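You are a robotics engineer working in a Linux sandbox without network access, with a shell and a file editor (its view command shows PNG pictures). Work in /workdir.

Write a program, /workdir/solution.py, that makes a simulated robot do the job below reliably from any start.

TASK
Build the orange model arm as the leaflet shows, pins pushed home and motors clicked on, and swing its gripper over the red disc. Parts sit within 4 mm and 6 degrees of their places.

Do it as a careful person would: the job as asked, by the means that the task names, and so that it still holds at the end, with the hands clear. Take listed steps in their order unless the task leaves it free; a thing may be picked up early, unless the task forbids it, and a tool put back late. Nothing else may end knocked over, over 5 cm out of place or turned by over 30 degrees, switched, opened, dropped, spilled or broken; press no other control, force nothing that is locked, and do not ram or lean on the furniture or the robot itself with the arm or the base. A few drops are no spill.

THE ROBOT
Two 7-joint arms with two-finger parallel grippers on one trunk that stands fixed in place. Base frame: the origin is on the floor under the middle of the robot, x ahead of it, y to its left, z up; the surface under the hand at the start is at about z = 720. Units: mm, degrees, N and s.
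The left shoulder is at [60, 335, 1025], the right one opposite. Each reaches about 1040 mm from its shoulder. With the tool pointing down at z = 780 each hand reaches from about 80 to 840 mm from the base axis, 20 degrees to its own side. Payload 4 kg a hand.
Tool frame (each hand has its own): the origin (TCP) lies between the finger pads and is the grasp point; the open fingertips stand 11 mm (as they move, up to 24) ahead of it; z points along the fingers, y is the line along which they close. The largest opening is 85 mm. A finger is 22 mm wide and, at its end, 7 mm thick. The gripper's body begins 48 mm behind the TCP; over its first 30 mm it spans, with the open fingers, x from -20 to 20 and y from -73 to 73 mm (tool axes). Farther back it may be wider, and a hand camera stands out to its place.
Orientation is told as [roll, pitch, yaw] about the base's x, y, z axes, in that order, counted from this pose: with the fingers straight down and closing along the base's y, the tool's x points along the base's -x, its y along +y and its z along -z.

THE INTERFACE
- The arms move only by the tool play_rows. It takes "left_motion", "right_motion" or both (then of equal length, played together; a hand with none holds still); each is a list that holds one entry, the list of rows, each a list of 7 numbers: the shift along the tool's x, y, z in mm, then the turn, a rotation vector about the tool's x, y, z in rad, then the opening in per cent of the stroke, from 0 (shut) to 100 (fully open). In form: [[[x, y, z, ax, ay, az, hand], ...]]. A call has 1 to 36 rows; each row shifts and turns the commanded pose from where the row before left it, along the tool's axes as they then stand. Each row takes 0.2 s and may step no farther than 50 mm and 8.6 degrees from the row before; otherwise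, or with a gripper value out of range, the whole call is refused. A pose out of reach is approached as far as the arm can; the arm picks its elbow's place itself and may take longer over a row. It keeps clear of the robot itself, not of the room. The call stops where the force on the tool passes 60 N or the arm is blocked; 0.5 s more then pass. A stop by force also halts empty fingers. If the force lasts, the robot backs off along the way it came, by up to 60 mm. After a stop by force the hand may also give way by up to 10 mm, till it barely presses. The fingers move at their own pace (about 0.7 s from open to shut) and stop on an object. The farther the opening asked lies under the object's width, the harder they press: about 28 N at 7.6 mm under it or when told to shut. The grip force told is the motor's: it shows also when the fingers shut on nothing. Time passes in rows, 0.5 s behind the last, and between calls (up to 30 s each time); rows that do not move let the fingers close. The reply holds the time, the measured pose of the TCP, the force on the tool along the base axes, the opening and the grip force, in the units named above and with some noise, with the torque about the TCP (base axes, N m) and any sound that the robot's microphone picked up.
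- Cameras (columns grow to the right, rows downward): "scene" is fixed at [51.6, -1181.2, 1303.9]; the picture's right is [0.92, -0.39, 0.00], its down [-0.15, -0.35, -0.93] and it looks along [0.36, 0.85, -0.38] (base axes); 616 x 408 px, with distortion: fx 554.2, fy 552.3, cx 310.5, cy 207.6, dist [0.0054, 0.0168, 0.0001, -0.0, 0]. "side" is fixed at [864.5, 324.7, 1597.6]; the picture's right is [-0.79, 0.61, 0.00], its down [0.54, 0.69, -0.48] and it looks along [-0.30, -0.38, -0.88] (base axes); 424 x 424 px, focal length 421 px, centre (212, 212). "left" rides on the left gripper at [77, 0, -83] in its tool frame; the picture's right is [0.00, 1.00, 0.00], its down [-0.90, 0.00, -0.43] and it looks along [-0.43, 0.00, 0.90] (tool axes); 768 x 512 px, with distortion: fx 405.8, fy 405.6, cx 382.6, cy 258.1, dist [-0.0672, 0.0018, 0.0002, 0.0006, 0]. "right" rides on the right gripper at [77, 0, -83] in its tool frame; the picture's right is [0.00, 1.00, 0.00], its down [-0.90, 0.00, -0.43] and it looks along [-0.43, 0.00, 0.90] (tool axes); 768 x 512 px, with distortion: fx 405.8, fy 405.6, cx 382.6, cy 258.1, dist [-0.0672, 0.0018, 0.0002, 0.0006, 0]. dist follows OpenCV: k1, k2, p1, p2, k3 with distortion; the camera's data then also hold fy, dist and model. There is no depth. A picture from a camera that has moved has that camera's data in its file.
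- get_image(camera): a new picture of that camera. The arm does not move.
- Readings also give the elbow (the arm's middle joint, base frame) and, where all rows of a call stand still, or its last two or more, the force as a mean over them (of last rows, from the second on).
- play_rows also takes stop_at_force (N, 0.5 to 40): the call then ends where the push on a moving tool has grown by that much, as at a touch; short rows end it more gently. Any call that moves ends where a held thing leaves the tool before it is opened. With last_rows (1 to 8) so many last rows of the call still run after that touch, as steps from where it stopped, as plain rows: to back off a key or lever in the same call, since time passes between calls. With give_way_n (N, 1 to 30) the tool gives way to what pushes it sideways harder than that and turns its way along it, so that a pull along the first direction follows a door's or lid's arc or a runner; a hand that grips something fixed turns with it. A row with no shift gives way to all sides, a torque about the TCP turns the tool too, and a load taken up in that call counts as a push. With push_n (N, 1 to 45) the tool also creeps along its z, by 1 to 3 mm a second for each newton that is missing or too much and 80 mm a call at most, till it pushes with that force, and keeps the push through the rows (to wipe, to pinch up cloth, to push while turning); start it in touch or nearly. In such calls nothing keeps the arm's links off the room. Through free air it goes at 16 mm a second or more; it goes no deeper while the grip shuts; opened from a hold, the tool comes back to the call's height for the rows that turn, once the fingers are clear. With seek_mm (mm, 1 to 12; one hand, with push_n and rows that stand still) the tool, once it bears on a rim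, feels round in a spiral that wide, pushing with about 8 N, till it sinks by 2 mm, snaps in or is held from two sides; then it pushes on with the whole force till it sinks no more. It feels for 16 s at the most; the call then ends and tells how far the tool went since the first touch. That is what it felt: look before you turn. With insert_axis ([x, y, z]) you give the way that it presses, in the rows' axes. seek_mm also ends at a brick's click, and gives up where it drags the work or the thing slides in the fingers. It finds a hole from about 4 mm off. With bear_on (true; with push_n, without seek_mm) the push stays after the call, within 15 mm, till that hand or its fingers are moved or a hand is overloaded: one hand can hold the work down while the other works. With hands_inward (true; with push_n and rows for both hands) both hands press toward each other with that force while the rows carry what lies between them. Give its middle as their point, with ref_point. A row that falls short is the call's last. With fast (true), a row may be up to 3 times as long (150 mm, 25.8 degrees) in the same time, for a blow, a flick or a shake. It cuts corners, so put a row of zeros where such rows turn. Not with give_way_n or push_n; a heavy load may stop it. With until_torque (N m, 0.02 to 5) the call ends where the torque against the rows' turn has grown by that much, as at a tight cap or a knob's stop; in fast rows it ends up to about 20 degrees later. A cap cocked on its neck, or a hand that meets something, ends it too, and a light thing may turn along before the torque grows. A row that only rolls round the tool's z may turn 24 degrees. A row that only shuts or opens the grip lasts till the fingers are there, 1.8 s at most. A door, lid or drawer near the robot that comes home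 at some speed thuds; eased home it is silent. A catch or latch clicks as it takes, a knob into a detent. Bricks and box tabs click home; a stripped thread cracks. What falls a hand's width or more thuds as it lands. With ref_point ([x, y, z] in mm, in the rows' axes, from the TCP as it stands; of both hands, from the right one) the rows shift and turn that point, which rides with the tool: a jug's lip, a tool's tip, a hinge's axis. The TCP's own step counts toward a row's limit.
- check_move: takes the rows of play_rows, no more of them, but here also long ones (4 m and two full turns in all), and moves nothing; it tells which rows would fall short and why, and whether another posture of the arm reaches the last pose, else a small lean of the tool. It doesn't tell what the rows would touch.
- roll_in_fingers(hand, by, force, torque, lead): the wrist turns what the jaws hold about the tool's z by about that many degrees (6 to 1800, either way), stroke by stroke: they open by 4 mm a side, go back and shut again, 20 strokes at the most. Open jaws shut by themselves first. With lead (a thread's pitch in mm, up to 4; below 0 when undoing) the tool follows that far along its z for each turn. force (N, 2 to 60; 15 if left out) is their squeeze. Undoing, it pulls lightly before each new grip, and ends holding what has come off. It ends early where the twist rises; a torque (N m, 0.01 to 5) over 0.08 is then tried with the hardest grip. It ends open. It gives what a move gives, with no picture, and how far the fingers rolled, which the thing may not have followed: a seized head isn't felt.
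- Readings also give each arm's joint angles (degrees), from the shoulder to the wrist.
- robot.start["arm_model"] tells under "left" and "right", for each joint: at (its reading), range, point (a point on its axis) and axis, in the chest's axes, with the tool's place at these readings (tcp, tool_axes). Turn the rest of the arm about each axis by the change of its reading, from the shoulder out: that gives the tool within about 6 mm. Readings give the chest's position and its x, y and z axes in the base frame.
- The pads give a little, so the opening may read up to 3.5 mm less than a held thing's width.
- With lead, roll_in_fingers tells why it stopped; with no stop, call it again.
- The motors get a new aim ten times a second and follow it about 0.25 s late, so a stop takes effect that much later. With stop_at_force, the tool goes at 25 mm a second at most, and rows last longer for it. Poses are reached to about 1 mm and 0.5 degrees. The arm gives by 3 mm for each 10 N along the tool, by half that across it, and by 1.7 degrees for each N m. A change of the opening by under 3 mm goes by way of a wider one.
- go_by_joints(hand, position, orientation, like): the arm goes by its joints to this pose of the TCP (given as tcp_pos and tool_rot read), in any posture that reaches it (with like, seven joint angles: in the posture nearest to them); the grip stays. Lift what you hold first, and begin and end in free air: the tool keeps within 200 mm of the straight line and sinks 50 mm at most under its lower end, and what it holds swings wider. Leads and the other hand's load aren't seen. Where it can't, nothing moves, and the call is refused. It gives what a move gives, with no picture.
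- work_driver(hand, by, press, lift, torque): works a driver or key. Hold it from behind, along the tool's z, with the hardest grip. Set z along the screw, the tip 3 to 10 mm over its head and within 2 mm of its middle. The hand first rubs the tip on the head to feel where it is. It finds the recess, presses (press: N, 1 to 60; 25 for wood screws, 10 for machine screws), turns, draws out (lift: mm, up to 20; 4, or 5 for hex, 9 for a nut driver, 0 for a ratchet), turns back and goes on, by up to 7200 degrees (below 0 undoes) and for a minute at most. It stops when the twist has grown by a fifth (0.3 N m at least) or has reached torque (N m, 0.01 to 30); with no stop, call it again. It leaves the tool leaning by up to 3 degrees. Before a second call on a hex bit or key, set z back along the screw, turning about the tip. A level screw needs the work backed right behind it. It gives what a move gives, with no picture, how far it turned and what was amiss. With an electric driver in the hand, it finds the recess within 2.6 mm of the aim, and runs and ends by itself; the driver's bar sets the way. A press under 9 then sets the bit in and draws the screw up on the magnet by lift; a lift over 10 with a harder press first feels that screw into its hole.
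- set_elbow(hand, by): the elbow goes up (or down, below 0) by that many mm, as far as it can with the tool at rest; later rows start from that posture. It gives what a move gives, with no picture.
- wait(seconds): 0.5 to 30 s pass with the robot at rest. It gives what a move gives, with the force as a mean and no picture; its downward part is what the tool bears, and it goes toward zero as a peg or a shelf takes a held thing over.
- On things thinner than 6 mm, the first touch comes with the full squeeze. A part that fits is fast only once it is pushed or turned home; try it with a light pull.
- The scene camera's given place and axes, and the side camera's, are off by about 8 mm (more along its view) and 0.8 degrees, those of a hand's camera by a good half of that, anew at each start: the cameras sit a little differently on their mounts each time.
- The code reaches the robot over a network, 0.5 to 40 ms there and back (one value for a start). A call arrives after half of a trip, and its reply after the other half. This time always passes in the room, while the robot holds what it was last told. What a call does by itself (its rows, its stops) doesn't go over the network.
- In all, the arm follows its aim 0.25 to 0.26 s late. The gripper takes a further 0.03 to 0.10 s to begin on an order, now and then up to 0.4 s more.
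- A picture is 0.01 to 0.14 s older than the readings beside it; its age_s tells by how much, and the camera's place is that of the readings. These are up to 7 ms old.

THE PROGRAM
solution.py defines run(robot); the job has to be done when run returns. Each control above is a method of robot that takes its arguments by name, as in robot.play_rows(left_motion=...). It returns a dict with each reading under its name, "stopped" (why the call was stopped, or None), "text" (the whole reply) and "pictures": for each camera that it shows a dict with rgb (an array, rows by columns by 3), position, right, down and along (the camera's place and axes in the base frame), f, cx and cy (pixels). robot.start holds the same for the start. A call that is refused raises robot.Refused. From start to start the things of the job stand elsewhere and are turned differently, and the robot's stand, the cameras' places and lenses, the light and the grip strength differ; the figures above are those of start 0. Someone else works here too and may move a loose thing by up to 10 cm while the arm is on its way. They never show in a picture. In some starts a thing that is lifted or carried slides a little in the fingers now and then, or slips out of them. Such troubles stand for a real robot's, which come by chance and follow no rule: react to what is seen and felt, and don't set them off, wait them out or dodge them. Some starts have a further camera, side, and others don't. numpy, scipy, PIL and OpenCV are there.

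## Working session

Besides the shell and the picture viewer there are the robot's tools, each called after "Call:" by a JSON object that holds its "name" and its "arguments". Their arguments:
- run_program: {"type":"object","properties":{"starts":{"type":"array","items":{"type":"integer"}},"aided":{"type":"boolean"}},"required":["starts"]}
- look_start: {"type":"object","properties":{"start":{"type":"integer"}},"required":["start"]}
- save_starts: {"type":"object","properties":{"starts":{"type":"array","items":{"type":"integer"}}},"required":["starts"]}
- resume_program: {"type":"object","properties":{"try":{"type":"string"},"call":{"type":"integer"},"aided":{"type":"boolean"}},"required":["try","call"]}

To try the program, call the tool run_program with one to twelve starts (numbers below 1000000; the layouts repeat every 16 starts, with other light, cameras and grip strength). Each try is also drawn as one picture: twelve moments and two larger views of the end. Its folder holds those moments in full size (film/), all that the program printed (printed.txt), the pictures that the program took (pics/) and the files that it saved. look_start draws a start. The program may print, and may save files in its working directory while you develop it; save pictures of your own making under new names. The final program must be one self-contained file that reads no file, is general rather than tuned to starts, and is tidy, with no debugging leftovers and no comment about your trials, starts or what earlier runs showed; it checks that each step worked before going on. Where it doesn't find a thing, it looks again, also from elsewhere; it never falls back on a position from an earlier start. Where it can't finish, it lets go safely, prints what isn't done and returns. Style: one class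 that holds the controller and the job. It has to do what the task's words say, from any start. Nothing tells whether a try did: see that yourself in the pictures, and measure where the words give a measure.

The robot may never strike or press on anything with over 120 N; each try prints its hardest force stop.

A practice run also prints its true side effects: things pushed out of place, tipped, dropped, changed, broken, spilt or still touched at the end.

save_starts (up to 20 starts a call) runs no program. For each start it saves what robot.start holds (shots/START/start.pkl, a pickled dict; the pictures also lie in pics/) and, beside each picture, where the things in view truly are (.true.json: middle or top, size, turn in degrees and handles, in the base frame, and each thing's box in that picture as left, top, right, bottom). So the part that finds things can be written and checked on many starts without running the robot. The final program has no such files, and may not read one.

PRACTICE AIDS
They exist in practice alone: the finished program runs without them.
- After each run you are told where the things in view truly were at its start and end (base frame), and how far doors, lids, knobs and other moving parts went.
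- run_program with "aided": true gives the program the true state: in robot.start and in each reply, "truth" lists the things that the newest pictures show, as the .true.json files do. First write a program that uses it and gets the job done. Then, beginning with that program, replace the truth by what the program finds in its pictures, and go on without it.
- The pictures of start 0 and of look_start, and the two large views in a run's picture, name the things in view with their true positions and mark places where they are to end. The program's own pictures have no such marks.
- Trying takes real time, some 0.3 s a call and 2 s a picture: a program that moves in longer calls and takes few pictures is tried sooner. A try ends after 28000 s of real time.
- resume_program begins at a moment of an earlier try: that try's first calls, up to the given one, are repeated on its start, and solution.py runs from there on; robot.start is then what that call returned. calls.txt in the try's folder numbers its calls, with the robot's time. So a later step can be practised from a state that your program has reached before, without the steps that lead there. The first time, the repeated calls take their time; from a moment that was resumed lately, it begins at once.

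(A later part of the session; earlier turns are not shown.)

Call:
{"name": "run_program", "arguments": {"starts": [1,5,9,10,11,13,14,0]}}

```text
start 1: the program ran to its end; ended at 771 s after 473 calls; force stops 0; side effects: none; picture: runs/016_start1/film.png
truly, at the start (base frame, mm): disc post middle [700.0, -406.0, 754.0], turned 8.0 degrees; disc cradle middle [620.0, -450.0, 730.0], turned 62.0 degrees; model disc middle [740.0, -310.0, 729.0], turned -52.0 degrees; arm pedestal middle [488.0, -2.0, 743.0], turned 36.0 degrees; arm turret middle [799.0, -30.0, 748.0], turned 16.0 degrees; lower arm middle [862.0, 136.0, 734.0], turned 21.0 degrees; joint pin middle [766.0, 165.0, 740.0], turned -90.0 degrees; forearm middle [828.0, -333.0, 742.0], turned -93.0 degrees; joint pin middle [765.0, 95.0, 739.0], turned -90.0 degrees; model gripper middle [742.0, 221.0, 760.0], turned -154.0 degrees; cable conduit middle [527.0, -182.0, 743.0], turned -161.0 degrees; model motor middle [529.0, 129.0, 735.0], turned -153.0 degrees; model motor middle [606.0, 109.0, 735.0], turned -100.0 degrees
truly, at the end (base frame, mm): disc post middle [676.0, -185.0, 764.0], turned -127.0 degrees; disc cradle middle [677.0, -185.0, 800.0], turned 130.0 degrees; model disc middle [676.0, -184.0, 813.0], turned -155.0 degrees; arm pedestal middle [676.0, -40.0, 753.0], turned -79.0 degrees; arm turret middle [677.0, -32.0, 782.0], turned -94.0 degrees; lower arm middle [677.0, -37.0, 847.0], turned -92.0 degrees; joint pin middle [668.0, -43.0, 797.0], turned -76.0 degrees; forearm middle [677.0, -87.0, 907.0], turned -90.0 degrees; joint pin middle [668.0, -30.0, 898.0], turned -89.0 degrees; model gripper middle [676.0, -185.0, 889.0], turned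 -90.0 degrees; cable conduit middle [676.0, -109.0, 934.0], turned -90.0 degrees; model motor middle [679.0, -8.0, 793.0], turned -155.0 degrees; model motor middle [677.0, -30.0, 936.0], turned -108.0 degrees; green lead middle [543.0, -605.0, 723.0]; green plug middle [650.0, -568.0, 728.0], turned -90.0 degrees; planet gear middle [656.0, 610.0, 736.0], turned -90.0 degrees
The arm is built, and its gripper hangs over the disc.
built 13 real 1346 robot 1179

start 5: the program ran to its end; ended at 776 s after 471 calls; force stops 0; side effects: none; picture: runs/016_start5/film.png
truly, at the start (base frame, mm): disc post middle [513.0, -90.0, 754.0], turned 50.0 degrees; disc cradle middle [756.0, -154.0, 730.0], turned 8.0 degrees; model disc middle [488.0, -312.0, 729.0], turned 111.0 degrees; arm pedestal middle [516.0, 114.0, 743.0], turned 54.0 degrees; arm turret middle [495.0, -8.0, 748.0], turned 11.0 degrees; lower arm middle [774.0, -9.0, 734.0], turned -142.0 degrees; joint pin middle [716.0, 215.0, 740.0], turned -90.0 degrees; forearm middle [679.0, -335.0, 742.0], turned 76.0 degrees; joint pin middle [715.0, 145.0, 739.0], turned -90.0 degrees; model gripper middle [492.0, 189.0, 760.0], turned -21.0 degrees; cable conduit middle [597.0, -281.0, 743.0], turned 79.0 degrees; model motor middle [510.0, 298.0, 735.0], turned 20.0 degrees; model motor middle [490.0, -244.0, 735.0], turned 163.0 degrees
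truly, at the end (base frame, mm): disc post middle [626.0, -135.0, 764.0], turned -102.0 degrees; disc cradle middle [626.0, -136.0, 800.0], turned 48.0 degrees; model disc middle [627.0, -136.0, 813.0], turned 151.0 degrees; arm pedestal middle [626.0, 10.0, 753.0], turned 75.0 degrees; arm turret middle [627.0, 18.0, 782.0], turned -93.0 degrees; lower arm middle [627.0, 13.0, 847.0], turned 89.0 degrees; joint pin middle [618.0, 6.0, 797.0], turned -96.0 degrees; forearm middle [627.0, -37.0, 907.0], turned -90.0 degrees; joint pin middle [618.0, 20.0, 897.0], turned -71.0 degrees; model gripper middle [628.0, -135.0, 889.0], turned -90.0 degrees; cable conduit middle [627.0, -59.0, 934.0], turned 90.0 degrees; model motor middle [628.0, 42.0, 793.0], turned 106.0 degrees; model motor middle [627.0, 20.0, 936.0], turned -72.0 degrees; green lead middle [493.0, -555.0, 723.0]; green plug middle [600.0, -518.0, 728.0], turned -90.0 degrees; green plug middle [600.0, -592.0, 728.0], turned -90.0 degrees
The arm is built, and its gripper hangs over the disc.
built 13 real 1380 robot 1177

start 9: the program ran to its end; ended at 875 s after 1107 calls; force stops 0; side effects: none; picture: runs/016_start9/film.png
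truly, at the start (base frame, mm): disc post middle [668.0, -337.0, 754.0], turned -128.0 degrees; disc cradle middle [766.0, -380.0, 730.0], turned 58.0 degrees; model disc middle [494.0, -297.0, 729.0], turned -124.0 degrees; arm pedestal middle [455.0, 204.0, 743.0], turned 32.0 degrees; arm turret middle [395.0, 306.0, 748.0], turned 8.0 degrees; lower arm middle [692.0, 41.0, 735.0], turned 76.0 degrees; joint pin middle [666.0, 215.0, 740.0], turned -90.0 degrees; forearm middle [683.0, -132.0, 742.0], turned -109.0 degrees; joint pin middle [665.0, 145.0, 739.0], turned -90.0 degrees; model gripper middle [688.0, 279.0, 760.0], turned 76.0 degrees; cable conduit middle [422.0, -213.0, 743.0], turned 175.0 degrees; model motor middle [474.0, -50.0, 735.0], turned -150.0 degrees; model motor middle [465.0, 84.0, 735.0], turned -121.0 degrees; planet gear middle [556.0, 660.0, 736.0], turned -90.0 degrees; model arm leaflet middle [902.0, -98.0, 853.0], turned -96.0 degrees; planet gear middle [646.0, 660.0, 736.0], turned -68.0 degrees
truly, at the end (base frame, mm): disc post middle [576.0, -135.0, 764.0], turned 112.0 degrees; disc cradle middle [576.0, -135.0, 800.0], turned 89.0 degrees; model disc middle [577.0, -135.0, 813.0], turned 75.0 degrees; arm pedestal middle [576.0, 10.0, 753.0], turned -134.0 degrees; arm turret middle [577.0, 18.0, 782.0], turned -94.0 degrees; lower arm middle [577.0, 13.0, 847.0], turned -92.0 degrees; joint pin middle [567.0, 6.0, 797.0], turned -95.0 degrees; forearm middle [576.0, -37.0, 907.0], turned -90.0 degrees; joint pin middle [568.0, 20.0, 898.0], turned -97.0 degrees; model gripper middle [576.0, -136.0, 889.0], turned -90.0 degrees; cable conduit middle [576.0, -59.0, 934.0], turned -90.0 degrees; model motor middle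 [579.0, 42.0, 793.0], turned -89.0 degrees; model motor middle [577.0, 20.0, 936.0], turned -163.0 degrees; green lead middle [443.0, -555.0, 723.0]; green plug middle [550.0, -518.0, 728.0], turned -90.0 degrees; green plug middle [550.0, -592.0, 728.0], turned -90.0 degrees
The arm is built, and its gripper hangs over the disc.
built 13 real 2399 robot 2096

start 10: the program ran to its end; ended at 629 s after 375 calls; force stops 0; side effects: none; picture: runs/016_start10/film.png
truly, at the start (base frame, mm): disc post middle [692.0, -42.0, 754.0], turned -68.0 degrees; disc cradle middle [504.0, -540.0, 730.0], turned -30.0 degrees; model disc middle [502.0, -433.0, 729.0], turned 33.0 degrees; arm pedestal middle [433.0, 106.0, 743.0], turned 86.0 degrees; arm turret middle [714.0, 188.0, 748.0], turned -167.0 degrees; lower arm middle [398.0, -29.0, 734.0], turned -36.0 degrees; joint pin middle [666.0, 115.0, 740.0], turned -90.0 degrees; forearm middle [681.0, -325.0, 742.0], turned 70.0 degrees; joint pin middle [665.0, 45.0, 739.0], turned -90.0 degrees; model gripper middle [737.0, -111.0, 760.0], turned -165.0 degrees; cable conduit middle [411.0, -206.0, 743.0], turned 128.0 degrees; model motor middle [494.0, -194.0, 735.0], turned 84.0 degrees; model motor middle [397.0, -442.0, 735.0], turned 137.0 degrees
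truly, at the end (base frame, mm): disc post middle [576.0, -235.0, 764.0], turned 47.0 degrees; disc cradle middle [577.0, -234.0, 800.0], turned -42.0 degrees; model disc middle [577.0, -234.0, 813.0], turned -40.0 degrees; arm pedestal middle [576.0, -90.0, 753.0], turned 117.0 degrees; arm turret middle [580.0, -82.0, 782.0], turned -111.0 degrees; lower arm middle [579.0, -86.0, 848.0], turned -112.0 degrees; joint pin middle [567.0, -91.0, 797.0], turned -112.0 degrees; forearm middle [560.0, -132.0, 909.0], turned -112.0 degrees; joint pin middle [637.0, 50.0, 744.0], turned -70.0 degrees; model gripper middle [737.0, -111.0, 760.0], turned -165.0 degrees; cable conduit middle [411.0, -206.0, 743.0], turned 128.0 degrees; model motor middle [589.0, -60.0, 793.0], turned 155.0 degrees; model motor middle [582.0, -78.0, 936.0], turned -115.0 degrees; planet gear middle [556.0, 560.0, 736.0], turned -90.0 degrees; green lead middle [443.0, -655.0, 723.0]; green plug middle [550.0, -618.0, 728.0], turned -90.0 degrees
The pedestal slipped out of the fingers.
Stopped: there is no room to lay down the elbow pin.
Not done: the elbow pin; the conduit; the gripper; the swing over the disc.
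built 10 real 1160 robot 949

start 11: the program ran to its end; ended at 756 s after 476 calls; force stops 0; side effects: none; picture: runs/016_start11/film.png
truly, at the start (base frame, mm): disc post middle [487.0, -400.0, 754.0], turned -11.0 degrees; disc cradle middle [549.0, -309.0, 730.0], turned -165.0 degrees; model disc middle [669.0, -291.0, 729.0], turned 116.0 degrees; arm pedestal middle [726.0, 282.0, 743.0], turned 9.0 degrees; arm turret middle [523.0, 299.0, 748.0], turned 32.0 degrees; lower arm middle [526.0, 19.0, 734.0], turned 13.0 degrees; joint pin middle [716.0, 215.0, 740.0], turned -90.0 degrees; forearm middle [785.0, -273.0, 742.0], turned -79.0 degrees; joint pin middle [715.0, 145.0, 739.0], turned -90.0 degrees; model gripper middle [455.0, 54.0, 760.0], turned -47.0 degrees; cable conduit middle [527.0, 166.0, 743.0], turned 57.0 degrees; model motor middle [437.0, 228.0, 735.0], turned -150.0 degrees; model motor middle [512.0, -208.0, 735.0], turned 101.0 degrees; green plug middle [600.0, -518.0, 728.0], turned -90.0 degrees
truly, at the end (base frame, mm): disc post middle [626.0, -135.0, 764.0], turned -153.0 degrees; disc cradle middle [627.0, -135.0, 800.0], turned -69.0 degrees; model disc middle [627.0, -134.0, 813.0], turned -76.0 degrees; arm pedestal middle [626.0, 10.0, 753.0], turned -108.0 degrees; arm turret middle [627.0, 18.0, 782.0], turned -93.0 degrees; lower arm middle [627.0, 13.0, 847.0], turned 88.0 degrees; joint pin middle [618.0, 6.0, 797.0], turned -94.0 degrees; forearm middle [627.0, -37.0, 907.0], turned -90.0 degrees; joint pin middle [618.0, 19.0, 898.0], turned -89.0 degrees; model gripper middle [627.0, -135.0, 889.0], turned -90.0 degrees; cable conduit middle [627.0, -59.0, 934.0],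 turned 90.0 degrees; model motor middle [628.0, 42.0, 793.0], turned 111.0 degrees; model motor middle [627.0, 20.0, 936.0], turned -94.0 degrees; green lead middle [493.0, -555.0, 723.0]; green plug middle [600.0, -518.0, 728.0], turned -90.0 degrees; green plug middle [600.0, -592.0, 728.0], turned -90.0 degrees
The arm is built, and its gripper hangs over the disc.
built 13 real 1339 robot 1158

start 13: the program ran to its end; ended at 794 s after 492 calls; force stops 0; side effects: none; picture: runs/016_start13/film.png
truly, at the start (base frame, mm): disc post middle [436.0, 29.0, 754.0], turned -60.0 degrees; disc cradle middle [518.0, -332.0, 730.0], turned 136.0 degrees; model disc middle [418.0, -378.0, 729.0], turned 123.0 degrees; arm pedestal middle [458.0, 261.0, 743.0], turned -126.0 degrees; arm turret middle [848.0, 237.0, 748.0], turned 139.0 degrees; lower arm middle [600.0, 188.0, 738.0], turned 110.0 degrees; joint pin middle [716.0, 215.0, 740.0], turned -90.0 degrees; forearm middle [721.0, -257.0, 742.0], turned -92.0 degrees; joint pin middle [715.0, 145.0, 739.0], turned -90.0 degrees; model gripper middle [476.0, -49.0, 760.0], turned -97.0 degrees; cable conduit middle [607.0, 84.0, 743.0], turned -175.0 degrees; model motor middle [741.0, -82.0, 735.0], turned -142.0 degrees; model motor middle [551.0, -227.0, 735.0], turned -29.0 degrees
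truly, at the end (base frame, mm): disc post middle [626.0, -135.0, 764.0], turned 18.0 degrees; disc cradle middle [626.0, -135.0, 800.0], turned 15.0 degrees; model disc middle [627.0, -135.0, 813.0], turned -104.0 degrees; arm pedestal middle [626.0, 10.0, 753.0], turned -63.0 degrees; arm turret middle [627.0, 19.0, 782.0], turned -94.0 degrees; lower arm middle [626.0, 13.0, 847.0], turned -92.0 degrees; joint pin middle [617.0, 6.0, 797.0], turned -95.0 degrees; forearm middle [626.0, -37.0, 907.0], turned -90.0 degrees; joint pin middle [618.0, 21.0, 898.0], turned -97.0 degrees; model gripper middle [626.0, -135.0, 889.0], turned -90.0 degrees; cable conduit middle [626.0, -59.0, 934.0], turned 90.0 degrees; model motor middle [629.0, 42.0, 793.0], turned -130.0 degrees; model motor middle [627.0, 20.0, 936.0], turned -53.0 degrees; green lead middle [493.0, -555.0, 723.0]; green plug middle [600.0, -518.0, 728.0], turned -90.0 degrees; green plug middle [600.0, -592.0, 728.0], turned -90.0 degrees
The turret slipped out of the fingers.
The arm is built, and its gripper hangs over the disc.
built 13 real 1470 robot 1264

start 14: the program ran to its end; ended at 817 s after 492 calls; force stops 0; side effects: none; picture: runs/016_start14/film.png
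truly, at the start (base frame, mm): disc post middle [619.0, -202.0, 754.0], turned 72.0 degrees; disc cradle middle [625.0, -386.0, 730.0], turned -179.0 degrees; model disc middle [549.0, -302.0, 729.0], turned -117.0 degrees; arm pedestal middle [443.0, 84.0, 743.0], turned 163.0 degrees; arm turret middle [470.0, 279.0, 748.0], turned 85.0 degrees; lower arm middle [838.0, 311.0, 734.0], turned -98.0 degrees; joint pin middle [716.0, 265.0, 740.0], turned -90.0 degrees; forearm middle [777.0, -249.0, 742.0], turned 63.0 degrees; joint pin middle [715.0, 195.0, 739.0], turned -90.0 degrees; model gripper middle [742.0, -5.0, 760.0], turned -7.0 degrees; cable conduit middle [486.0, -41.0, 743.0], turned -179.0 degrees; model motor middle [518.0, 185.0, 735.0], turned -22.0 degrees; model motor middle [451.0, -280.0, 735.0], turned 109.0 degrees; green plug middle [600.0, -468.0, 728.0], turned -90.0 degrees; green lead middle [493.0, -505.0, 723.0]; green plug middle [600.0, -542.0, 728.0], turned -90.0 degrees
truly, at the end (base frame, mm): disc post middle [626.0, -85.0, 764.0], turned -82.0 degrees; disc cradle middle [626.0, -84.0, 800.0], turned -119.0 degrees; model disc middle [626.0, -85.0, 813.0], turned 34.0 degrees; arm pedestal middle [626.0, 60.0, 753.0], turned -133.0 degrees; arm turret middle [627.0, 68.0, 782.0], turned -94.0 degrees; lower arm middle [626.0, 63.0, 847.0], turned 88.0 degrees; joint pin middle [617.0, 57.0, 797.0], turned -92.0 degrees; forearm middle [626.0, 13.0, 907.0], turned -91.0 degrees; joint pin middle [618.0, 71.0, 898.0], turned -86.0 degrees; model gripper middle [625.0, -85.0, 889.0], turned 89.0 degrees; cable conduit middle [626.0, -10.0, 934.0], turned -90.0 degrees; model motor middle [629.0, 92.0, 793.0], turned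 -120.0 degrees; model motor middle [627.0, 70.0, 936.0], turned 7.0 degrees; green lead middle [493.0, -505.0, 723.0]; yellow lead middle [493.0, -640.0, 723.0]; green plug middle [600.0, -542.0, 728.0], turned -90.0 degrees
The cradle slipped out of the fingers.
The arm is built, and its gripper hangs over the disc.
built 13 real 1400 robot 1207

start 0: the program ran to its end; ended at 755 s after 479 calls; force stops 0; side effects: none; picture: runs/016_start0/film.png
truly, at the start (base frame, mm): disc post middle [402.0, -77.0, 754.0], turned -27.0 degrees; disc cradle middle [429.0, -250.0, 730.0], turned 20.0 degrees; model disc middle [586.0, -274.0, 729.0], turned -32.0 degrees; arm pedestal middle [382.0, 0.0, 743.0], turned -17.0 degrees; arm turret middle [437.0, 197.0, 748.0], turned -50.0 degrees; lower arm middle [829.0, 142.0, 734.0], turned 159.0 degrees; joint pin middle [666.0, 215.0, 740.0], turned -90.0 degrees; forearm middle [690.0, -289.0, 742.0], turned -104.0 degrees; joint pin middle [665.0, 145.0, 739.0], turned -90.0 degrees; model gripper middle [711.0, -93.0, 760.0], turned 111.0 degrees; cable conduit middle [476.0, -407.0, 743.0], turned -37.0 degrees; model motor middle [451.0, 17.0, 735.0], turned 142.0 degrees; model motor middle [507.0, -258.0, 735.0], turned -147.0 degrees; green plug middle [550.0, -518.0, 728.0], turned -90.0 degrees; green lead middle [443.0, -555.0, 723.0]; model arm leaflet middle [898.0, -174.0, 853.0], turned -90.0 degrees
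truly, at the end (base frame, mm): disc post middle [577.0, -135.0, 764.0], turned -151.0 degrees; disc cradle middle [577.0, -135.0, 800.0], turned 110.0 degrees; model disc middle [577.0, -135.0, 813.0], turned -86.0 degrees; arm pedestal middle [576.0, 10.0, 753.0], turned 31.0 degrees; arm turret middle [577.0, 19.0, 782.0], turned -93.0 degrees; lower arm middle [576.0, 13.0, 847.0], turned -91.0 degrees; joint pin middle [567.0, 6.0, 797.0], turned -93.0 degrees; forearm middle [577.0, -37.0, 907.0], turned -90.0 degrees; joint pin middle [568.0, 21.0, 897.0], turned -85.0 degrees; model gripper middle [577.0, -135.0, 889.0], turned 90.0 degrees; cable conduit middle [576.0, -58.0, 934.0], turned -90.0 degrees; model motor middle [578.0, 42.0, 793.0], turned 10.0 degrees; model motor middle [577.0, 20.0, 936.0], turned 82.0 degrees; green lead middle [443.0, -555.0, 723.0]; green plug middle [550.0, -518.0, 728.0], turned -90.0 degrees; green plug middle [550.0, -592.0, 728.0], turned -90.0 degrees
The arm is built, and its gripper hangs over the disc.
built 13 real 1368 robot 1175
```

```bash
cd /workdir && grep -n "assemble( elbow pin" runs/016_start10/log.txt | head -3; python3 dev/lg.py 016_start10 340 380 -m | cut -c1-230 | tail -50
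```

```text
645:assemble( elbow pin ) @356
    refine forearm 0.75 1.07 <[581.3 -79.8 883.7] [-0.5 -1.3 -112.4]> d [-1.3 -0.5 1.6] [-0.6 0.3 0.1]
  =line_up True cpu 0.6
  #349 570s/2.7 r 2 {f6} [582.4,-79.7,972.8] [1.1,1.7,112.7] F [0.3,-0.6,-0.5] w 23.9 41.4 J [30 41 8 60 -4 80 -90]
  #350 571s/1.4 r 1 {f6} [583.6,-78.0,967.1] [1.0,2.4,112.7] F [0.1,-1.2,-0.4] w 23.9 41.1 J [31 42 9 60 -3 80 -91]
  #351 572s/1.4 r 1 {f6} [582.9,-78.4,965.3] [0.7,2.0,112.7] F [1.1,-0.4,-1.0] w 23.9 40.6 J [31 41 8 61 -4 79 -91]
  push_in( blue motor right <[582.6 -78.7 954. ] [179. -2. -67.4]> [-0. -0. -1.] ) @351
   #352 573s/2.9 r 3 {f6} [582.1,-77.5,953.4] [0.8,1.8,112.7] F [0.3,-0.1,0.2] w 23.9 40.5 heard: snap J [31 42 8 63 -4 77 -91]
  =push_in -0.62 cpu 0.0
  #353 574s/1.8 r 2 [582.3,-78.5,953.2] [1.1,2.2,112.7] F [-0.1,0.17,0.0] w 44.2 0.0 J [31 42 8 62 -4 77 -91]
  #354 575s/1.2 r 3 [581.9,-77.1,976.6] [1.0,2.2,112.7] F [0.2,-0.1,-0.7] w 44.2 0.0 J [31 41 9 59 -4 81 -91]
  #355 576s/2.0 r 3 [584.0,-76.0,1022.6] [1.0,2.2,112.7] F [0.3,0.5,-0.2] w 44.2 0.1 J [31 41 9 52 -4 89 -91]
  check_seat( blue motor ) @356
    refine forearm 0.75 0.75 <[581.3 -79.6 883.7] [-0.5 -1.4 -112.1]> d [-0.2 -0. 0. ] [-0. -0.1 0.4]
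   refine blue motor 0.66 1.00 <[581.5 -78.5 919.8] [-1.1 -1. -112.3]> d [-0.2 -0.6 0.1] [-0.6 0.4 -0.3]
assemble( elbow pin ) @356
 plan( elbow pin <[560.3 -70.8 897.2] [-90.5 -1.4 -112.1]> ) = None cpu 16.3
 plan( elbow pin <[560.3 -70.8 897.2] [-90.5 -1.4 -112.1]> ) = None cpu 4.2
 move_aside( elbow pin ) @356
  take( left elbow pin {<[646.8 45.1 748.2] [179.5 -8. 1.9]> opening=42 cost=3.32} ) @356
   #358 603s/6.7 r 27 [439.0,-520.1,1111.0] [0.0,0.0,-70.2] F [0.2,0.2,0.2] w 44.2 0.1 J [-37 16 -14 76 4 88 133]
   #359 604s/2.3 l 2 [436.8,518.8,1112.3] [-0.1,-0.1,70.2] F [-0.16,-0.08,0.02] w 42.6 0.1 J [-60 21 -51 76 16 90 121]
   #361 609s/4.3 l 17 [637.4,46.2,817.1] [0.5,7.7,-178.3] F [0.3,0.0,0.1] w 42.6 0.1 J [22 53 -13 67 17 54 -40]
   refine elbow pin 0.85 0.99 <[658.3 45.2 736. ] [-67. -0.5 -90.7]> d [0.2 -0.1 -0.3] [-0. 2.3 -1. ]
   #363 611s/3.1 l 5 {f6} [644.4,44.7,770.5] [0.7,8.1,179.7] F [0.5,-0.8,0.1] w 42.6 0.2 J [21 58 -14 68 19 49 -39]
   #364 612s/1.4 l 2 {f6} [646.2,45.6,754.6] [0.6,8.1,179.2] F [-0.5,0.2,-0.2] w 42.6 0.1 J [21 59 -13 68 20 48 -39]
   #365 613s/0.9 l 1 {f6} [647.1,45.3,749.2] [0.7,8.1,179.2] F [0.6,0.3,0.1] w 42.6 0.0 J [21 60 -13 68 20 47 -39]
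   #366 614s/1.1 l 1 {f6} [646.0,44.5,748.7] [0.6,7.7,179.2] F [-1.0,-0.8,0.2] w 42.6 0.0 J [21 60 -13 67 20 48 -39]
   #367 615s/1.0 l 1 {f6} [645.0,46.4,747.6] [0.3,8.0,179.5] F [0.4,-1.3,0.9] w 42.0 0.0 J [21 60 -13 68 20 47 -39]
   #368 616s/1.9 l 2 [645.6,46.2,747.5] [0.3,8.0,179.5] F [-0.17,-0.61,0.26] w 21.9 40.5 J [21 60 -13 68 20 47 -39]
   #369 617s/1.8 l 3 [644.8,47.9,772.0] [0.3,8.0,179.6] F [0.4,0.4,-0.3] w 21.9 41.0 J [21 58 -13 68 19 50 -39]
  lay_down( left ) @369
>> Stopped: there is no room to lay down the elbow pin.
>> Not done: the elbow pin; the conduit; the gripper; the swing over the disc.
lay_down( left ) @369
#370 621s/6.2 l 11 {f4} [646.5,45.8,755.3] [0.3,8.0,179.5] F [-0.1,0.4,0.4] w 21.9 40.4 stopped in row 5 (left hand): the force on the tool changed by as much as was asked; the commanded pose now lies on the row's line,as far alon
#371 622s/1.6 l 2 [646.5,46.3,755.2] [0.3,8.0,179.5] F [0.16,0.03,0.0] w 33.9 0.1 J [21 59 -13 67 19 48 -39]
#372 624s/1.7 l 3 [641.5,44.7,779.8] [0.3,8.0,179.5] F [-0.3,0.3,0.9] w 33.9 0.1 J [22 57 -13 68 19 50 -39]
#373 625s/1.5 l 3 [635.5,46.3,824.7] [0.3,8.0,179.5] F [0.7,0.2,-0.8] w 33.9 0.1 J [21 52 -14 68 18 54 -38]
#375 629s/5.3 l 17 [436.6,521.6,1110.4] [-0.2,0.0,69.9] F [0.4,0.2,-0.6] w 33.9 0.0 J [-61 22 -52 76 17 90 121]
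 seat pedestal [-0.7 0.6 0.5] <[576.7 -89.5 729.3] [-0.4 0.3 -90.9]>
 seat post [-0.8 0.8 0.3] <[576.5 -234.2 729.2] [0.3 0.1 -89.5]>
 seat turret [1.2 0.4 0.4] <[577.2 -89.9 754.3] [-0.1 0. -111.6]>
 seat cradle [0.2 0.5 0.8] <[576.4 -233.8 789.4] [-0. -0.6 -89.5]>
 seat black motor [-0.4 0.7 0.2] <[589.1 -59.9 777.9] [0.1 -0.1 -111.7]>
 seat disc [-1.3 0.4 2.7] <[576.7 -233.9 801.2] [-2.7 -0.4 -89.3]>
 seat lower arm [0.5 0.3 0.8] <[578.7 -87.3 848.3] [0.2 0.3 -112.2]>
 seat shoulder pin [0.1 0.8 1.9] <[560.5 -88.5 797.2] [-90.2 -0. -109.7]>
 seat forearm [-2.3 1.4 1.9] <[581.3 -79.6 883.7] [-0.5 -1.4 -112.1]>
 seat blue motor [0.1 0.6 0.8] <[581.5 -78.5 919.8] [-1.1 -1. -112.3]>
>> built 10 real 1160 robot 949
```

```bash
cd /workdir && python3 dev/lg.py 016_start9 0 1200 -m | grep -n "checks)\|position\|REFUSED\|check:" | cut -c1-250 | head -20; for k in 1 5 11 13 14 0 10; do echo $k $(grep -c "check:" runs/016_start$k/log.txt) $(grep -c go_by runs/016_start$k/calls.txt); done
```

```text
7:   #4 27s/14.1 l 0 {'position': [440.0,520.0,1110.0],'orientation': [0.0,0.0,70.0],'like': [-59.75,19.23,-49.2,77.62,14.44,89.56,122.06]} [440.3,519.8,1109.7] [-0.1,0.2,70.0] F [0.8,-0.3,-0.3] w 85.0 0.1 J [-58 21 -47 76 15 90 123]
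284:  check: left : row 15.. (row 15: joint 5, 7 at its end ; short by 5.0 mm and 11.0 degrees; another posture of the arm reaches the last pose)
285:   (+104 checks)
289:  check: left : row 15.. (row 15: joint 5, 7 at its end ; short by 5.0 mm and 11.0 degrees; another posture of the arm reaches the last pose)
290:   (+104 checks)
293:  check: left : row 15.. (row 15: joint 5, 7 at its end ; short by 5.0 mm and 11.0 degrees; another posture of the arm reaches the last pose)
294:   (+104 checks)
297:  check: left : row 15.. (row 15: joint 5, 7 at its end ; short by 5.0 mm and 11.0 degrees; another posture of the arm reaches the last pose)
298:   (+104 checks)
301:  check: left : row 15.. (row 15: joint 5, 7 at its end ; short by 5.0 mm and 11.0 degrees; another posture of the arm reaches the last pose)
302:   (+104 checks)
305:  check: left : row 15.. (row 15: joint 5, 7 at its end ; short by 5.0 mm and 11.0 degrees; another posture of the arm reaches the last pose)
306:   (+100 checks)
1 0 0
5 0 0
11 0 1
13 0 1
14 0 0
0 0 0
10 0 0
```

```bash
cd /workdir && python3 dev/lg.py 016_start9 0 1200 -m | sed -n '262,325p' | cut -c1-220; grep -B3 -A1 "'position'" runs/016_start11/log.txt runs/016_start13/log.txt -h| cut -c1-260
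```

```text
  #194 322s/4.4 l 17 [679.9,52.3,818.5] [1.2,11.7,150.1] F [0.0,0.3,-0.6] w 51.7 0.1 J [22 54 -1 64 -2 50 8]
  refine lower arm 0.87 1.00 <[691.9 40.7 735.6] [92.1 0.7 75.8]> d [-0. -0. 0.] [0. -0. 0.]
  #196 325s/3.1 l 5 {f6} [685.6,45.7,771.5] [1.5,12.0,149.7] F [-0.1,0.2,-0.7] w 51.7 0.0 J [22 59 -1 64 -2 46 9]
  #197 326s/1.6 l 2 {f6} [688.3,43.0,756.5] [1.5,12.0,149.7] F [0.3,-0.1,0.3] w 51.7 0.1 J [22 60 -1 63 -2 45 9]
  #198 327s/1.2 l 1 {f6} [688.5,42.2,749.5] [1.1,11.9,150.1] F [0.0,0.0,0.1] w 51.7 0.1 J [23 61 -1 63 -2 44 8]
  #199 328s/1.0 l 1 {f6} [689.6,43.1,751.0] [1.2,11.9,149.6] F [0.0,0.8,0.6] w 51.7 0.1 J [23 61 -1 63 -2 44 9]
  #200 328s/0.9 l 1 {f6} [689.5,43.1,750.8] [1.2,11.9,149.6] F [-0.7,-0.1,-0.3] w 51.7 0.2 J [23 61 -1 63 -2 44 9]
  #201 330s/1.8 l 2 [689.4,42.5,750.9] [1.6,11.9,150.1] F [0.27,-0.13,0.47] w 30.3 29.9 J [22 61 -1 63 -3 44 9]
  #202 331s/1.8 l 3 [689.9,41.8,776.0] [1.6,11.9,150.1] F [-0.1,-0.2,-1.5] w 30.3 29.4 J [23 59 -1 62 -2 47 8]
 pass_over( left {hand=left pick={grip={name=lower arm pose=<[1. 14.6 -3.4] [-50.8 -68.8 138.9]> width=31.10 cost=0.00 spares=[20 13 7] square=<[1. 14.6 -3.4] [-50.8 -68.8
  #203 333s/2.7 r 2 [440.4,-521.4,1109.0] [0.0,0.5,-69.9] F [-0.05,-0.07,-0.06] w 43.9 0.0 J [-29 16 -3 76 0 88 136]
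  #205 341s/9.9 l 29 [478.0,-60.4,865.8] [-29.2,43.8,73.1] F [0.7,-0.2,-1.2] w 30.5 30.0 J [2 45 -36 121 32 -20 41]
   refine lower arm 0.89 0.89 <[482.7 -71.5 855.7] [52.8 -10.9 18.5]> d [0.1 -0.8 -0.1] [0.6 0.5 0.2]
  #208 344s/5.4 r 15 [512.3,-149.3,919.9] [-52.1,1.7,-149.7] F [-0.6,0.0,1.1] w 43.9 0.0 J [-4 50 0 77 -42 88 49]
  refine lower arm 0.82 0.80 <[484.3 -72.2 856.6] [51.9 -9.9 19.2]> d [0.9 -0. 1. ] [-0.8 1.2 -0.2]
  #210 347s/3.9 r 5 {f6} [494.7,-116.6,892.2] [-50.6,0.8,-148.8] F [0.2,-0.5,-0.2] w 43.9 0.1 J [0 50 -1 82 -42 82 50]
  #211 348s/1.6 r 2 {f6} [488.9,-105.0,881.2] [-50.8,0.1,-148.8] F [-0.1,-0.2,0.4] w 43.9 0.1 J [1 50 -2 83 -42 80 50]
  #212 349s/1.2 r 1 {f6} [486.5,-100.5,877.7] [-50.6,0.8,-149.3] F [-0.8,-0.2,0.4] w 43.9 0.1 J [1 50 -2 84 -43 78 50]
  #213 350s/2.2 r 2 [486.7,-100.8,877.7] [-50.5,0.8,-149.3] F [0.25,-0.37,0.1] w 28.2 29.5 J [1 50 -2 84 -43 78 50]
  #214 352s/1.8 l 2 [478.4,-60.5,866.2] [-29.1,43.7,73.1] F [-0.2,-0.31,0.1] w 43.5 0.0 J [2 45 -36 121 32 -20 40]
  #215 353s/1.8 l 3 [471.7,-42.6,882.0] [-29.2,43.7,73.1] F [0.4,0.3,0.1] w 43.5 0.0 J [-3 42 -39 123 34 -18 39]
  #216 354s/2.3 l 3 [457.9,-9.7,909.5] [-29.2,43.7,73.1] F [0.3,-0.3,-0.5] w 43.5 0.1 J [-13 39 -47 126 39 -15 36]
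  check: left : row 15.. (row 15: joint 5, 7 at its end ; short by 5.0 mm and 11.0 degrees; another posture of the arm reaches the last pose)
   (+104 checks)
 =pass_over False cpu 22.6
assemble( lower arm ) @321
 insert( lower arm right {<[578.7 15. 882.9] [179.9 15.4 -114.9]> opening=47.60 cost=0.52} ) @321
  check: left : row 15.. (row 15: joint 5, 7 at its end ; short by 5.0 mm and 11.0 degrees; another posture of the arm reaches the last pose)
   (+104 checks)
assemble( lower arm ) @426
 insert( lower arm right {<[578.7 15. 882.9] [179.9 15.4 -114.9]> opening=47.60 cost=0.52} ) @426
  check: left : row 15.. (row 15: joint 5, 7 at its end ; short by 5.0 mm and 11.0 degrees; another posture of the arm reaches the last pose)
   (+104 checks)
assemble( lower arm ) @531
 insert( lower arm right {<[578.7 15. 882.9] [179.9 15.4 -114.9]> opening=47.60 cost=0.52} ) @531
  check: left : row 15.. (row 15: joint 5, 7 at its end ; short by 5.0 mm and 11.0 degrees; another posture of the arm reaches the last pose)
   (+104 checks)
assemble( lower arm ) @636
 insert( lower arm right {<[578.7 15. 882.9] [179.9 15.4 -114.9]> opening=47.60 cost=0.52} ) @636
  check: left : row 15.. (row 15: joint 5, 7 at its end ; short by 5.0 mm and 11.0 degrees; another posture of the arm reaches the last pose)
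   (+104 checks)
assemble( lower arm ) @741
 insert( lower arm right {<[578.7 15. 882.9] [179.9 15.4 -114.9]> opening=47.60 cost=0.52} ) @741
  check: left : row 15.. (row 15: joint 5, 7 at its end ; short by 5.0 mm and 11.0 degrees; another posture of the arm reaches the last pose)
   (+100 checks)
  #844 454s/6.1 l 23 [440.6,519.3,1110.7] [0.2,0.3,70.2] F [-0.3,1.1,0.0] w 43.5 0.0 J [-69 43 -95 75 44 105 96]
  #846 459s/6.2 r 25 [579.8,13.3,938.4] [-0.1,-15.5,65.1] F [-0.6,0.0,-0.8] w 28.2 29.3 J [50 43 41 74 -42 65 -119]
  line_up( lower arm right ) @846
   look_at( [577.4 12.4 819.7] 230 ) @847
    #849 465s/5.9 l 21 [487.4,27.7,907.7] [-29.1,-27.5,30.7] F [0.0,0.4,0.4] w 43.5 0.2 J [14 30 -40 122 100 34 23]
    #850 466s/2.9 l 2 [487.5,27.8,907.6] [-29.1,-27.5,30.7] F [0.09,0.02,-0.15] w 85.0 0.2 J [14 30 -40 122 100 34 23]
   =look_at [v851l] cpu 0.9
   #853 472s/6.8 l 20 [439.5,520.8,1110.4] [0.1,0.3,70.3] F [-0.4,0.3,0.2] w 85.0 0.0 J [-20 15 9 77 -3 88 139]
    refine lower arm 0.73 1.17 <[579.2 12.6 902.1] [0.4 -0.2 -114.1]> d [-1. 0.7 -1.4] [0.2 -0.7 0.9]
    refine turret 0.86 1.51 <[576.3 10.6 754.3] [0.1 0.4 -114.9]> d [-0.5 -0.1 0.7] [0.2 0. -0.1]
  =line_up True cpu 1.7
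  #854 474s/1.7 r 2 {f6} [576.5,13.7,920.5] [0.2,-16.0,64.2] F [-0.3,0.3,-0.7] w 28.2 29.9 J [50 43 40 77 -43 62 -118]
  #855 475s/1.1 r 1 {f6} [576.8,14.0,915.7] [0.1,-16.0,63.8] F [0.9,-0.7,-1.0] w 28.2 29.6 J [50 43 40 78 -44 61 -118]
  #856 475s/1.2 r 1 {f6} [577.1,14.6,913.2] [0.1,-16.5,64.3] F [-0.5,-0.1,-1.2] w 28.2 29.3 J [50 43 40 78 -44 60 -117]
  push_in( lower arm right <[577.3 14.5 885. ] [179.9 16.1 -115.9]> [0. 0. -1.] ) @856
   #857 478s/4.2 r 8 {f6} [577.6,14.8,884.3] [0.0,-16.4,64.3] F [-0.5,-0.9,0.4] w 28.2 29.5 J [50 45 38 80 -46 57 -115]
  =push_in -0.69 cpu 0.0
  #858 479s/1.4 r 2 [578.3,15.5,883.2] [0.0,-16.4,64.3] F [0.1,-0.23,0.23] w 47.8 0.1 J [50 45 38 80 -46 57 -115]
  #859 480s/1.1 r 3 [575.1,8.4,907.5] [0.0,-16.4,64.3] F [0.5,1.0,-0.2] w 47.8 0.1 J [50 43 39 80 -44 59 -116]
      =look_at [v304l] cpu 0.3
       #306 493s/13.6 l 17  [442.7, 518.1, 1111.4] [-0.1, -0.1, 70.0] F [0.0, 1.3, -0.8] w 85.3 0.0 J [ 10  19  53  78 165 -90 -28]
       #308 494s/2.7 l 2  [439.5, 520.5, 1109.5] [-0.1, -0.1, 69.9] F [0.1, -1.0, 0.2] w 85.3 0.1 J [ 10  19  53  78 165 -90 -28]
       #309 514s/43.8 l 0 {'position': [440.0, 520.0, 1109.85], 'orientation': [0.0, 0.0, 70.0], 'like': [-58.73, 19.53, -48.44, 77.14, 14.49, 89.63, 121.88]} [440.3, 520.3, 1110.0] [0.1, -0.2, 70.0] F [-0.7, 0.2, 0.2] w 85.3 0.0 J [-56  20 -45  76  14  89 123
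      follow_load( right [v300r v304l] ) @309
--
       #316 510s/13.6 l 17  [440.4, 521.1, 1111.3] [0.0, 0.0, 69.8] F [-0.2, -0.7, 0.4] w 84.9 0.2 J [ 11  20  57  78 163 -91 -26]
       REFUSED go_by_joints it found no way there; nothing moved
       #320 511s/1.7 l 2  [440.4, 520.8, 1111.4] [-0.1, -0.1, 69.7] F [-0.4, 0.8, 0.7] w 84.9 0.1 J [ 12  20  57  78 163 -91 -26]
       #321 526s/38.6 l 0 {'position': [440.0, 520.0, 1109.91], 'orientation': [0.0, 0.0, 70.0], 'like': [-58.05, 19.77, -47.85, 76.7, 14.52, 89.75, 121.87]} [440.7, 519.9, 1110.1] [0.2, -0.2, 70.1] F [0.1, -0.6, -0.4] w 84.9 0.1 J [-57  21 -47  76  15  90 122
      follow_load( right [v310r v314l] ) @321
```

```bash
cd /workdir; ls; wc -l src/*.py; ls runs | tail -20; cat dev/mk.sh; cat dev/x3.py
```

```text
dev
pics
runs
shots
solution.py
src
start0
v
   250 src/a_geometry.py
    67 src/b_arm.py
   138 src/c_vision.py
   118 src/d_parts.py
   112 src/e_kit.py
   193 src/f_search.py
   285 src/g_builder.py
   232 src/h_seeing.py
   161 src/i_planning.py
   361 src/j_handling.py
    84 src/k_job.py
  2001 total
014_start8
014_start9
015_start0
015_start1
015_start10
015_start11
015_start12
015_start13
015_start14
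015_start15
015_start5
015_start9
016_start0
016_start1
016_start10
016_start11
016_start13
016_start14
016_start5
016_start9
#!/bin/bash
cd /workdir; cat src/[a-k]_*.py dev/harness.py "$@" > solution.py; python3 -m py_compile solution.py; rm -rf __pycache__
def run(robot):
    r=Spy(robot); b=Builder(r)
    try: b.run()
    except Exception as e: log(traceback.format_exc()); print('EXC',repr(e))
    if 'gripper' in b.built: log('swing left',b.swing_left())
    finish(b)
```

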